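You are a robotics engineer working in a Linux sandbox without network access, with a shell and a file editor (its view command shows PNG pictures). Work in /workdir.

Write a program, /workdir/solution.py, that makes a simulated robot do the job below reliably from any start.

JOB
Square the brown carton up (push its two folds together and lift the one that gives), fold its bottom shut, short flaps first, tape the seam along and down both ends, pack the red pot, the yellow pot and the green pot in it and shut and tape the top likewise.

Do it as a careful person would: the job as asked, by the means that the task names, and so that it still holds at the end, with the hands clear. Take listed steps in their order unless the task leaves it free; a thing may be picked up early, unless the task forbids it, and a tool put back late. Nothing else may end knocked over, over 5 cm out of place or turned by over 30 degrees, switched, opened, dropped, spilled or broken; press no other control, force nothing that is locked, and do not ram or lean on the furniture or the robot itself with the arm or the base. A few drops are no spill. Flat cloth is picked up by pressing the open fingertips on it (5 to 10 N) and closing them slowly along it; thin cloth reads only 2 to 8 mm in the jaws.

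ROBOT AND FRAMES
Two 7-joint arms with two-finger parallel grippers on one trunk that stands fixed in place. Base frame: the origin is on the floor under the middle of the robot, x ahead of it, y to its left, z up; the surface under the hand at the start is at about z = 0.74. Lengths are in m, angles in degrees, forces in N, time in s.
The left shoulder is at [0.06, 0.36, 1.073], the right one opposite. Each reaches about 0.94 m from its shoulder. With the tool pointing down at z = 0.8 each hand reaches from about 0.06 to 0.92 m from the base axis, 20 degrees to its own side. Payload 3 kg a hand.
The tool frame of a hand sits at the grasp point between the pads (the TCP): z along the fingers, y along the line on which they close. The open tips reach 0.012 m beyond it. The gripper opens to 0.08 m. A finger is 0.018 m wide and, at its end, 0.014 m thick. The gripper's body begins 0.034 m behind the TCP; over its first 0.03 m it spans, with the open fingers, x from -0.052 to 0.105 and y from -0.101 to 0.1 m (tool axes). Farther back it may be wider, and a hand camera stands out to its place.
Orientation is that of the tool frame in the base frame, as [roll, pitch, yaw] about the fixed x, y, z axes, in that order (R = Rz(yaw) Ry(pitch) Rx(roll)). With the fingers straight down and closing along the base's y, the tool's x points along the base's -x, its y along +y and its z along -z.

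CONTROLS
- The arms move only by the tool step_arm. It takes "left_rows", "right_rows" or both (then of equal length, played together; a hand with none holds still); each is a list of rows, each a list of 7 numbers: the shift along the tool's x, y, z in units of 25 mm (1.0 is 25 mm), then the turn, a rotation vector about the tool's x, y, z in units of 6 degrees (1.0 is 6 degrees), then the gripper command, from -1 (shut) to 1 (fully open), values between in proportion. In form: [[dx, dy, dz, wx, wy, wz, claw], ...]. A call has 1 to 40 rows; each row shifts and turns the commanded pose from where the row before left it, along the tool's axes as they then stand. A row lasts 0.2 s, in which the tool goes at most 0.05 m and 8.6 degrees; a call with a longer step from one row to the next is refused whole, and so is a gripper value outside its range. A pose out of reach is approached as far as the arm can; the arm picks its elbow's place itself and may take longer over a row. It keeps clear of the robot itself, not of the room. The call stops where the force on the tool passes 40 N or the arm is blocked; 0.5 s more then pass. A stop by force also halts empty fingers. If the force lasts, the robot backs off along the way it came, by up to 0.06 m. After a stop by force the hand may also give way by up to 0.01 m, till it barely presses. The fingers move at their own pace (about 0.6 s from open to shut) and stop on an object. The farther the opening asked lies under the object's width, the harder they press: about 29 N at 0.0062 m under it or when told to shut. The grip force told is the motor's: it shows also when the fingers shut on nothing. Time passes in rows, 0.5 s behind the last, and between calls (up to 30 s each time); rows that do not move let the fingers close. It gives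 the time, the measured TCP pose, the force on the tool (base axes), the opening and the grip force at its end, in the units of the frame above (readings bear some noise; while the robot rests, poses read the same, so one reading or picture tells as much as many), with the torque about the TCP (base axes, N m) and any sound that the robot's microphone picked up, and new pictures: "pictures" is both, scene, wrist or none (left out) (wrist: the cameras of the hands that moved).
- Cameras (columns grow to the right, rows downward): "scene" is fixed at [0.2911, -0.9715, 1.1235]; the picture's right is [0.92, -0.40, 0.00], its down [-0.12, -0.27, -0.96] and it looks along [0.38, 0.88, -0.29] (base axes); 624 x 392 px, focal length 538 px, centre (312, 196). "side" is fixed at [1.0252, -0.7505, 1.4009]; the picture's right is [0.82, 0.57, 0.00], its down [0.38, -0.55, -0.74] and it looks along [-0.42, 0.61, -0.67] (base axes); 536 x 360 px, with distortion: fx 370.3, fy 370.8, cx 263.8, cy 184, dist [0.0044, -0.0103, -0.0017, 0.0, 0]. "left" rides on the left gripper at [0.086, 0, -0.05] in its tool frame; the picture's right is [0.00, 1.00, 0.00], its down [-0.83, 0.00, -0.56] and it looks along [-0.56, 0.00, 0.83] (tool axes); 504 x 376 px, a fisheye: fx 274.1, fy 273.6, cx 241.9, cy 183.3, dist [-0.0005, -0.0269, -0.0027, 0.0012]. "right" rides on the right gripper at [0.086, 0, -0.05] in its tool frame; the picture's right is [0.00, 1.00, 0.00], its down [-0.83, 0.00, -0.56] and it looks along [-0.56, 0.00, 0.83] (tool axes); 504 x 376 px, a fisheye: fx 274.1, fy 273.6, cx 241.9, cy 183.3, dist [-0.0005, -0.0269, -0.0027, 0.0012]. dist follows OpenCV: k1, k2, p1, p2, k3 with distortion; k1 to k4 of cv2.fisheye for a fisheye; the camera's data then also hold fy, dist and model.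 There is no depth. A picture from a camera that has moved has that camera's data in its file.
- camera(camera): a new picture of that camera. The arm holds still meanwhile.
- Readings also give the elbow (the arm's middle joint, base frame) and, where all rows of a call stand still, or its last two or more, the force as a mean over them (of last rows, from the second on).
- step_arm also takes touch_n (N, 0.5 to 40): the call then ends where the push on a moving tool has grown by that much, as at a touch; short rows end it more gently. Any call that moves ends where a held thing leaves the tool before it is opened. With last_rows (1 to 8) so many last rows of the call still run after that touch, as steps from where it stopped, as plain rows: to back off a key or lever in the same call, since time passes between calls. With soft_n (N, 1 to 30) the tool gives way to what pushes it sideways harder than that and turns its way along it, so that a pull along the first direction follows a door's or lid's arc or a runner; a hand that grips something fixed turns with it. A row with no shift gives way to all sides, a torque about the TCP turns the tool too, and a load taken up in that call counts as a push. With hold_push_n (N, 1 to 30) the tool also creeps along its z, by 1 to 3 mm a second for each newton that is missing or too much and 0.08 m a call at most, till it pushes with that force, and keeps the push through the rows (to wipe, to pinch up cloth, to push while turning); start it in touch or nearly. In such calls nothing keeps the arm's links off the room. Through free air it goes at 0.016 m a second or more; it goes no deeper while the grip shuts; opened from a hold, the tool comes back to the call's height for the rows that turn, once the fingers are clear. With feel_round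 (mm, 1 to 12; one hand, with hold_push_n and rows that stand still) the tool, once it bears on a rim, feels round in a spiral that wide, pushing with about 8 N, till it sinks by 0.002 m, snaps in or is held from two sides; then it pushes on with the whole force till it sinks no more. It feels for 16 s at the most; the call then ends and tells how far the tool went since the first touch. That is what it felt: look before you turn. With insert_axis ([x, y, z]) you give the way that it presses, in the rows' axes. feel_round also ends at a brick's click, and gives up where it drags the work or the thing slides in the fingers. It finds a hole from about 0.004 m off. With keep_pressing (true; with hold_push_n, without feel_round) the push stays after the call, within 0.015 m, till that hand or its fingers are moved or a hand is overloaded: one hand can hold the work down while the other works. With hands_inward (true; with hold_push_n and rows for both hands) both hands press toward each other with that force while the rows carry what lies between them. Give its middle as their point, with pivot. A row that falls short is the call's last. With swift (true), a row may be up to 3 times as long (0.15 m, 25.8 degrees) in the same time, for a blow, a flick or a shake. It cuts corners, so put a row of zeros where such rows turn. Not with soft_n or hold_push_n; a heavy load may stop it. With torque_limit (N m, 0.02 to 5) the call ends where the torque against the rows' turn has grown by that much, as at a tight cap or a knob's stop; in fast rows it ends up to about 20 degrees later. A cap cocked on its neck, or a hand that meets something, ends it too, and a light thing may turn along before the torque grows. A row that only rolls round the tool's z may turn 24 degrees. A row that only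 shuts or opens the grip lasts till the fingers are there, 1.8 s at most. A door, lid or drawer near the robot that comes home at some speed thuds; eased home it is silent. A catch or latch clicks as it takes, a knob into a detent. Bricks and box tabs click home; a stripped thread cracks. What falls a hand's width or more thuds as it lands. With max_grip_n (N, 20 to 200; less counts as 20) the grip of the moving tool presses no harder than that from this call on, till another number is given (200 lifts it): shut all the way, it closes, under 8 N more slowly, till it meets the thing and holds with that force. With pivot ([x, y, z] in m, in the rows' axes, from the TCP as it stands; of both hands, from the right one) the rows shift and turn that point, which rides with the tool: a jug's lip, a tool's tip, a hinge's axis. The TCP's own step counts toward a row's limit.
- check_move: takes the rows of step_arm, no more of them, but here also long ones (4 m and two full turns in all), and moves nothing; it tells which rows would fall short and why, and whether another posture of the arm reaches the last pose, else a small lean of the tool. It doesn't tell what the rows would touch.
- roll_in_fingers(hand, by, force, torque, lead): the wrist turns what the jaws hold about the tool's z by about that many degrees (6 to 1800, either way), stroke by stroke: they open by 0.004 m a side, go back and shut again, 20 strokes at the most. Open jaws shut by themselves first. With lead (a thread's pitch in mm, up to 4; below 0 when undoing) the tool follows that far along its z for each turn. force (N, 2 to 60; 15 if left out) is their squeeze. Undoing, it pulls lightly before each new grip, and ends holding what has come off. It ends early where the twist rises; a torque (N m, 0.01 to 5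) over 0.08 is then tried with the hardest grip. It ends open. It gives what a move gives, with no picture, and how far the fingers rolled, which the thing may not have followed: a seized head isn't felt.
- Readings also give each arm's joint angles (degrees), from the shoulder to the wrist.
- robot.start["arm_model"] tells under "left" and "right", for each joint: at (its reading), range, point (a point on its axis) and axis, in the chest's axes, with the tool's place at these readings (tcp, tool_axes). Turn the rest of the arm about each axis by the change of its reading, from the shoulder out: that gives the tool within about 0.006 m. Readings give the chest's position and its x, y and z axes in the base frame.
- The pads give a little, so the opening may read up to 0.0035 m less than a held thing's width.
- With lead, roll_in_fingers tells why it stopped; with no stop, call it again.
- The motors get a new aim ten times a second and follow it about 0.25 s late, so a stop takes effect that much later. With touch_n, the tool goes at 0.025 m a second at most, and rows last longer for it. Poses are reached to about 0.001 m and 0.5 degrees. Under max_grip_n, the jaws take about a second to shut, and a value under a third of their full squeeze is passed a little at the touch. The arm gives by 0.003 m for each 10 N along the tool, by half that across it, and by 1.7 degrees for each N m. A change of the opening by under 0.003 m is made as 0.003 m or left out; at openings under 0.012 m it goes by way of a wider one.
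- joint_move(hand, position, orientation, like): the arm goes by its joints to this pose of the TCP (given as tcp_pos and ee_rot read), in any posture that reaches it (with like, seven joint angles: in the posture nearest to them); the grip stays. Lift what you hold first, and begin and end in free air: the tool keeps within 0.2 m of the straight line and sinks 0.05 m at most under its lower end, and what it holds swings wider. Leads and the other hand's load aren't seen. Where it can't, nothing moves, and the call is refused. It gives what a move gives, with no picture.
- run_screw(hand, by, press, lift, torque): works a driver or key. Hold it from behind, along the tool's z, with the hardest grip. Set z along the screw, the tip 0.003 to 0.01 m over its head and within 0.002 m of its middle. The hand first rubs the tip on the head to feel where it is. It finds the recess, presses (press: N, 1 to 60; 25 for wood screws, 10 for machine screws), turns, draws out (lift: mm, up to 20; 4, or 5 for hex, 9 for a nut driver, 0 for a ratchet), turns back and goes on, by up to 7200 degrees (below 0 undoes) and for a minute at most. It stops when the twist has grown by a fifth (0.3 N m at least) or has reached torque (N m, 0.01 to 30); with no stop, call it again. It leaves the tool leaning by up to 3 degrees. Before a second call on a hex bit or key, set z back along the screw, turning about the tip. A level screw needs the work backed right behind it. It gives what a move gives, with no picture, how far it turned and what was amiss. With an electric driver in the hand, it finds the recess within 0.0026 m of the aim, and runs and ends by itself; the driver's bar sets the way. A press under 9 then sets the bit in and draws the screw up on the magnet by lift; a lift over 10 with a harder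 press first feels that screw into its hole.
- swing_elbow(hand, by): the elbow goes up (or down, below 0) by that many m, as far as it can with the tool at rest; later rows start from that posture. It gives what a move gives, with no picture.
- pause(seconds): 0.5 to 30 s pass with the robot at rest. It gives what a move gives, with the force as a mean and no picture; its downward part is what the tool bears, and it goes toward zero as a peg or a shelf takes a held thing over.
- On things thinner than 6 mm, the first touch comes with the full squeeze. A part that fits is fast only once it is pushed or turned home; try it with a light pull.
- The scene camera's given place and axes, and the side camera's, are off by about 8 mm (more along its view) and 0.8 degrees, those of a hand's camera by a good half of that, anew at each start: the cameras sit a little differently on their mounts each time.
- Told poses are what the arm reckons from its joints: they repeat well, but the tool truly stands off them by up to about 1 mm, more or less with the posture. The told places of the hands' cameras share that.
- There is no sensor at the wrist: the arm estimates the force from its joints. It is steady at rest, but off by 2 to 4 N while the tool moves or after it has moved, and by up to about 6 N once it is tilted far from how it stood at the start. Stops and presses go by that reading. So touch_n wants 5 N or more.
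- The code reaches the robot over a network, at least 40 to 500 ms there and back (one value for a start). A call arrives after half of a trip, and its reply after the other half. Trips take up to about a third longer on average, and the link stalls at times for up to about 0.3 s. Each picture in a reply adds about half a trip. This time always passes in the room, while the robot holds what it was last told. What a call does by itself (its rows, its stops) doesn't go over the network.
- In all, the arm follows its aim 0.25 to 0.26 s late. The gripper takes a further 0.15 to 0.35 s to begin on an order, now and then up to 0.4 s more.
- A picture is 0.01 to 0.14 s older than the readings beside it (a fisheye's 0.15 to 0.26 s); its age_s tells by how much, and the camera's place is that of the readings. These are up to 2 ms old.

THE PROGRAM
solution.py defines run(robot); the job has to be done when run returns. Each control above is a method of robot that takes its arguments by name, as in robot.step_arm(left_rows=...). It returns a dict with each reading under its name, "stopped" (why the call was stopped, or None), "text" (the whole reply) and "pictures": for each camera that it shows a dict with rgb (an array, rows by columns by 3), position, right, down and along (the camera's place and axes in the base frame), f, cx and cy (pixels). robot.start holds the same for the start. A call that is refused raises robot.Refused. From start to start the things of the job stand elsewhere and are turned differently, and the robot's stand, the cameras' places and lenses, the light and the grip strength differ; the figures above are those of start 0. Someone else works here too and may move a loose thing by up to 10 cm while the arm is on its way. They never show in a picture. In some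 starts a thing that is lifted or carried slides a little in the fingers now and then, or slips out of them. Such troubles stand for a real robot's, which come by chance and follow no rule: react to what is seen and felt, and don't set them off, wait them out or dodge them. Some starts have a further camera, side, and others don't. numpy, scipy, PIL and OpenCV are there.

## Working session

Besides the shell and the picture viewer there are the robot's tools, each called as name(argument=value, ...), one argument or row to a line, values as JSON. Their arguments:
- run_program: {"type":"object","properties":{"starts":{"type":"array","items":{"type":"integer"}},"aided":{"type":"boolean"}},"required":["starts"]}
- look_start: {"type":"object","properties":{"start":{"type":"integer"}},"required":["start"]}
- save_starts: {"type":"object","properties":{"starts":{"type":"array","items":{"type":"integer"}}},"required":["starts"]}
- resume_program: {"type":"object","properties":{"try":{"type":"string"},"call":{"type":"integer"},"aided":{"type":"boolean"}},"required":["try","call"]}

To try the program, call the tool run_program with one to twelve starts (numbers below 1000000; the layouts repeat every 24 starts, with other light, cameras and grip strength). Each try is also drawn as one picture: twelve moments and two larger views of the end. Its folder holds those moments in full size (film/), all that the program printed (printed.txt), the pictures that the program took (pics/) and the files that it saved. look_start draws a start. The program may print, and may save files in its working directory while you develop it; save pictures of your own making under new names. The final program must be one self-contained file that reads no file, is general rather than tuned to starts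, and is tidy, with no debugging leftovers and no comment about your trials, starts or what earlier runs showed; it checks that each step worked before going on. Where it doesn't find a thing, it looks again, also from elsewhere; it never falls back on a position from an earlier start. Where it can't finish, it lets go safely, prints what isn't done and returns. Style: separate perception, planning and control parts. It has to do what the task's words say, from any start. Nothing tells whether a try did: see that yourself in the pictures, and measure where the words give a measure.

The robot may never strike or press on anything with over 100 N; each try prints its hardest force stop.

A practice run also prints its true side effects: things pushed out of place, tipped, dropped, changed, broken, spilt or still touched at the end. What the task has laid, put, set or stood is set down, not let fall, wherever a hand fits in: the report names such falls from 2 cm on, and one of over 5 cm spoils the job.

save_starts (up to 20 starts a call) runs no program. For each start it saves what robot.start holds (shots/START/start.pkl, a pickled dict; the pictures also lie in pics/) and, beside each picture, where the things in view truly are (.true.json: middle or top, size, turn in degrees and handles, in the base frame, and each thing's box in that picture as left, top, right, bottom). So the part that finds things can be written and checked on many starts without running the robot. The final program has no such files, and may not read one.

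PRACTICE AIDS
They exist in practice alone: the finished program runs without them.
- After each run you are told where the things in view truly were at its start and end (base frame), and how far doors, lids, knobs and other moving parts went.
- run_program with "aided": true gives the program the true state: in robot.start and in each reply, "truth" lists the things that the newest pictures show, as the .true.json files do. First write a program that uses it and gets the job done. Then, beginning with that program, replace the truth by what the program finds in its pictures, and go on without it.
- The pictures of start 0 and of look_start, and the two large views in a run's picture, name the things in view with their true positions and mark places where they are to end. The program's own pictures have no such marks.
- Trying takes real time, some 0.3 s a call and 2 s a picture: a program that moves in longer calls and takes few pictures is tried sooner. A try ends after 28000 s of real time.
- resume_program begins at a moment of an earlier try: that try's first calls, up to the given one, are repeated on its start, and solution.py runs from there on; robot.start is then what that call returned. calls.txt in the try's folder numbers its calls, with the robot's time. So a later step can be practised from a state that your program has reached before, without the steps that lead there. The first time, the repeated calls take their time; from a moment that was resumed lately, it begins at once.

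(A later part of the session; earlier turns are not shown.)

View /workdir/v/e1.png

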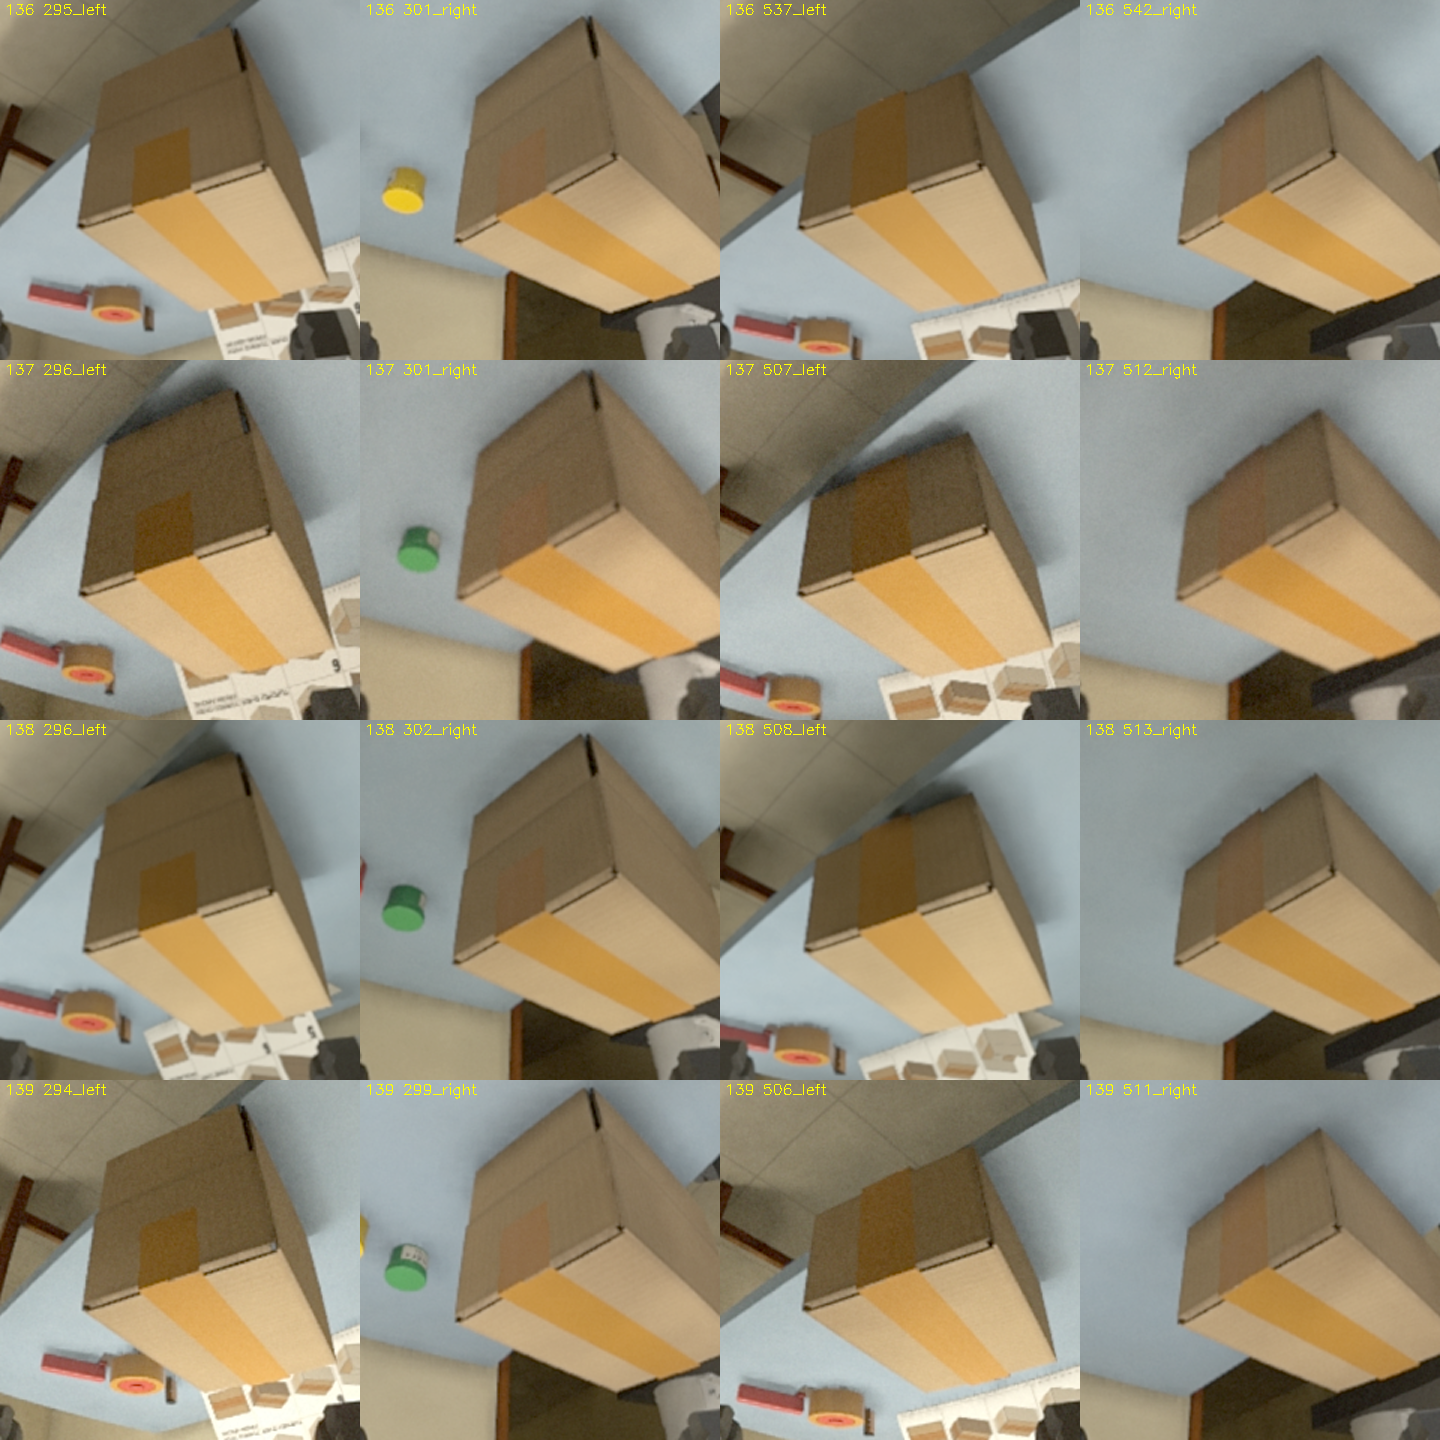

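View /workdir/v/e2.png

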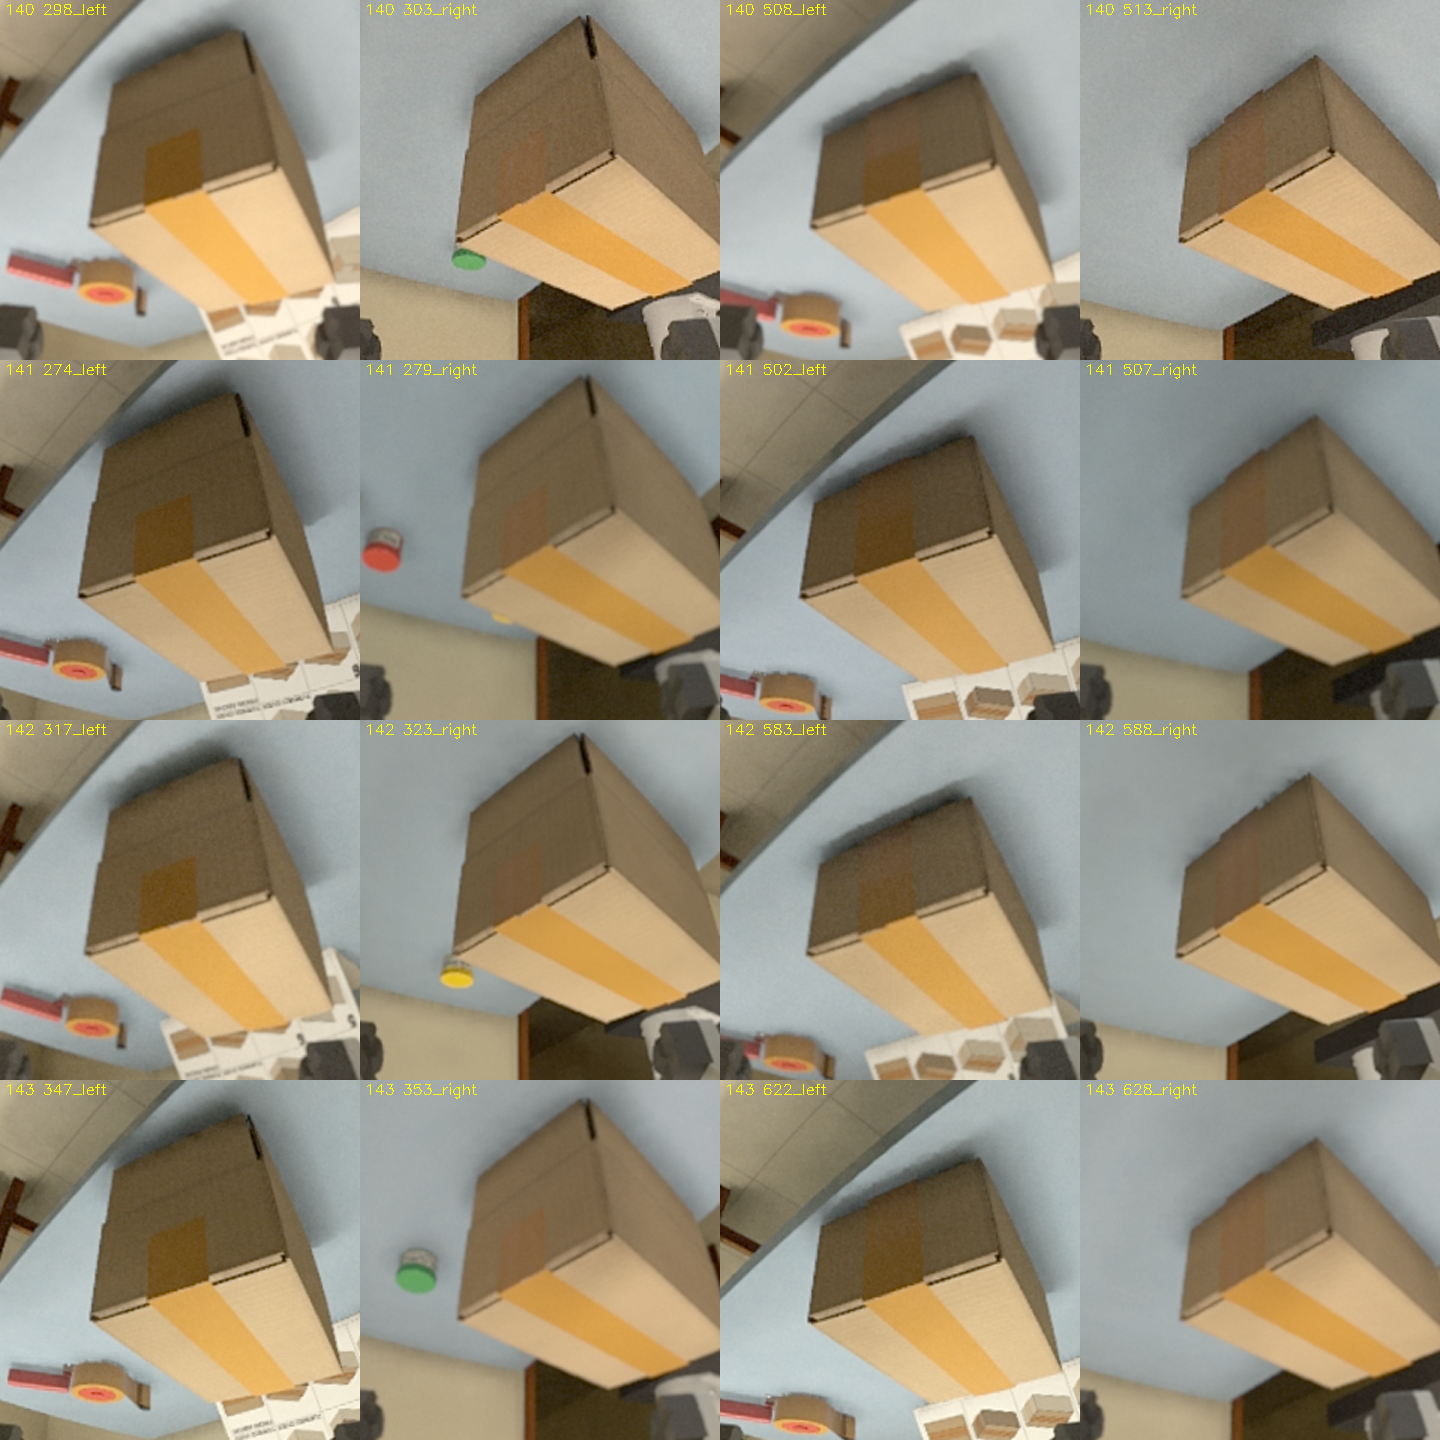

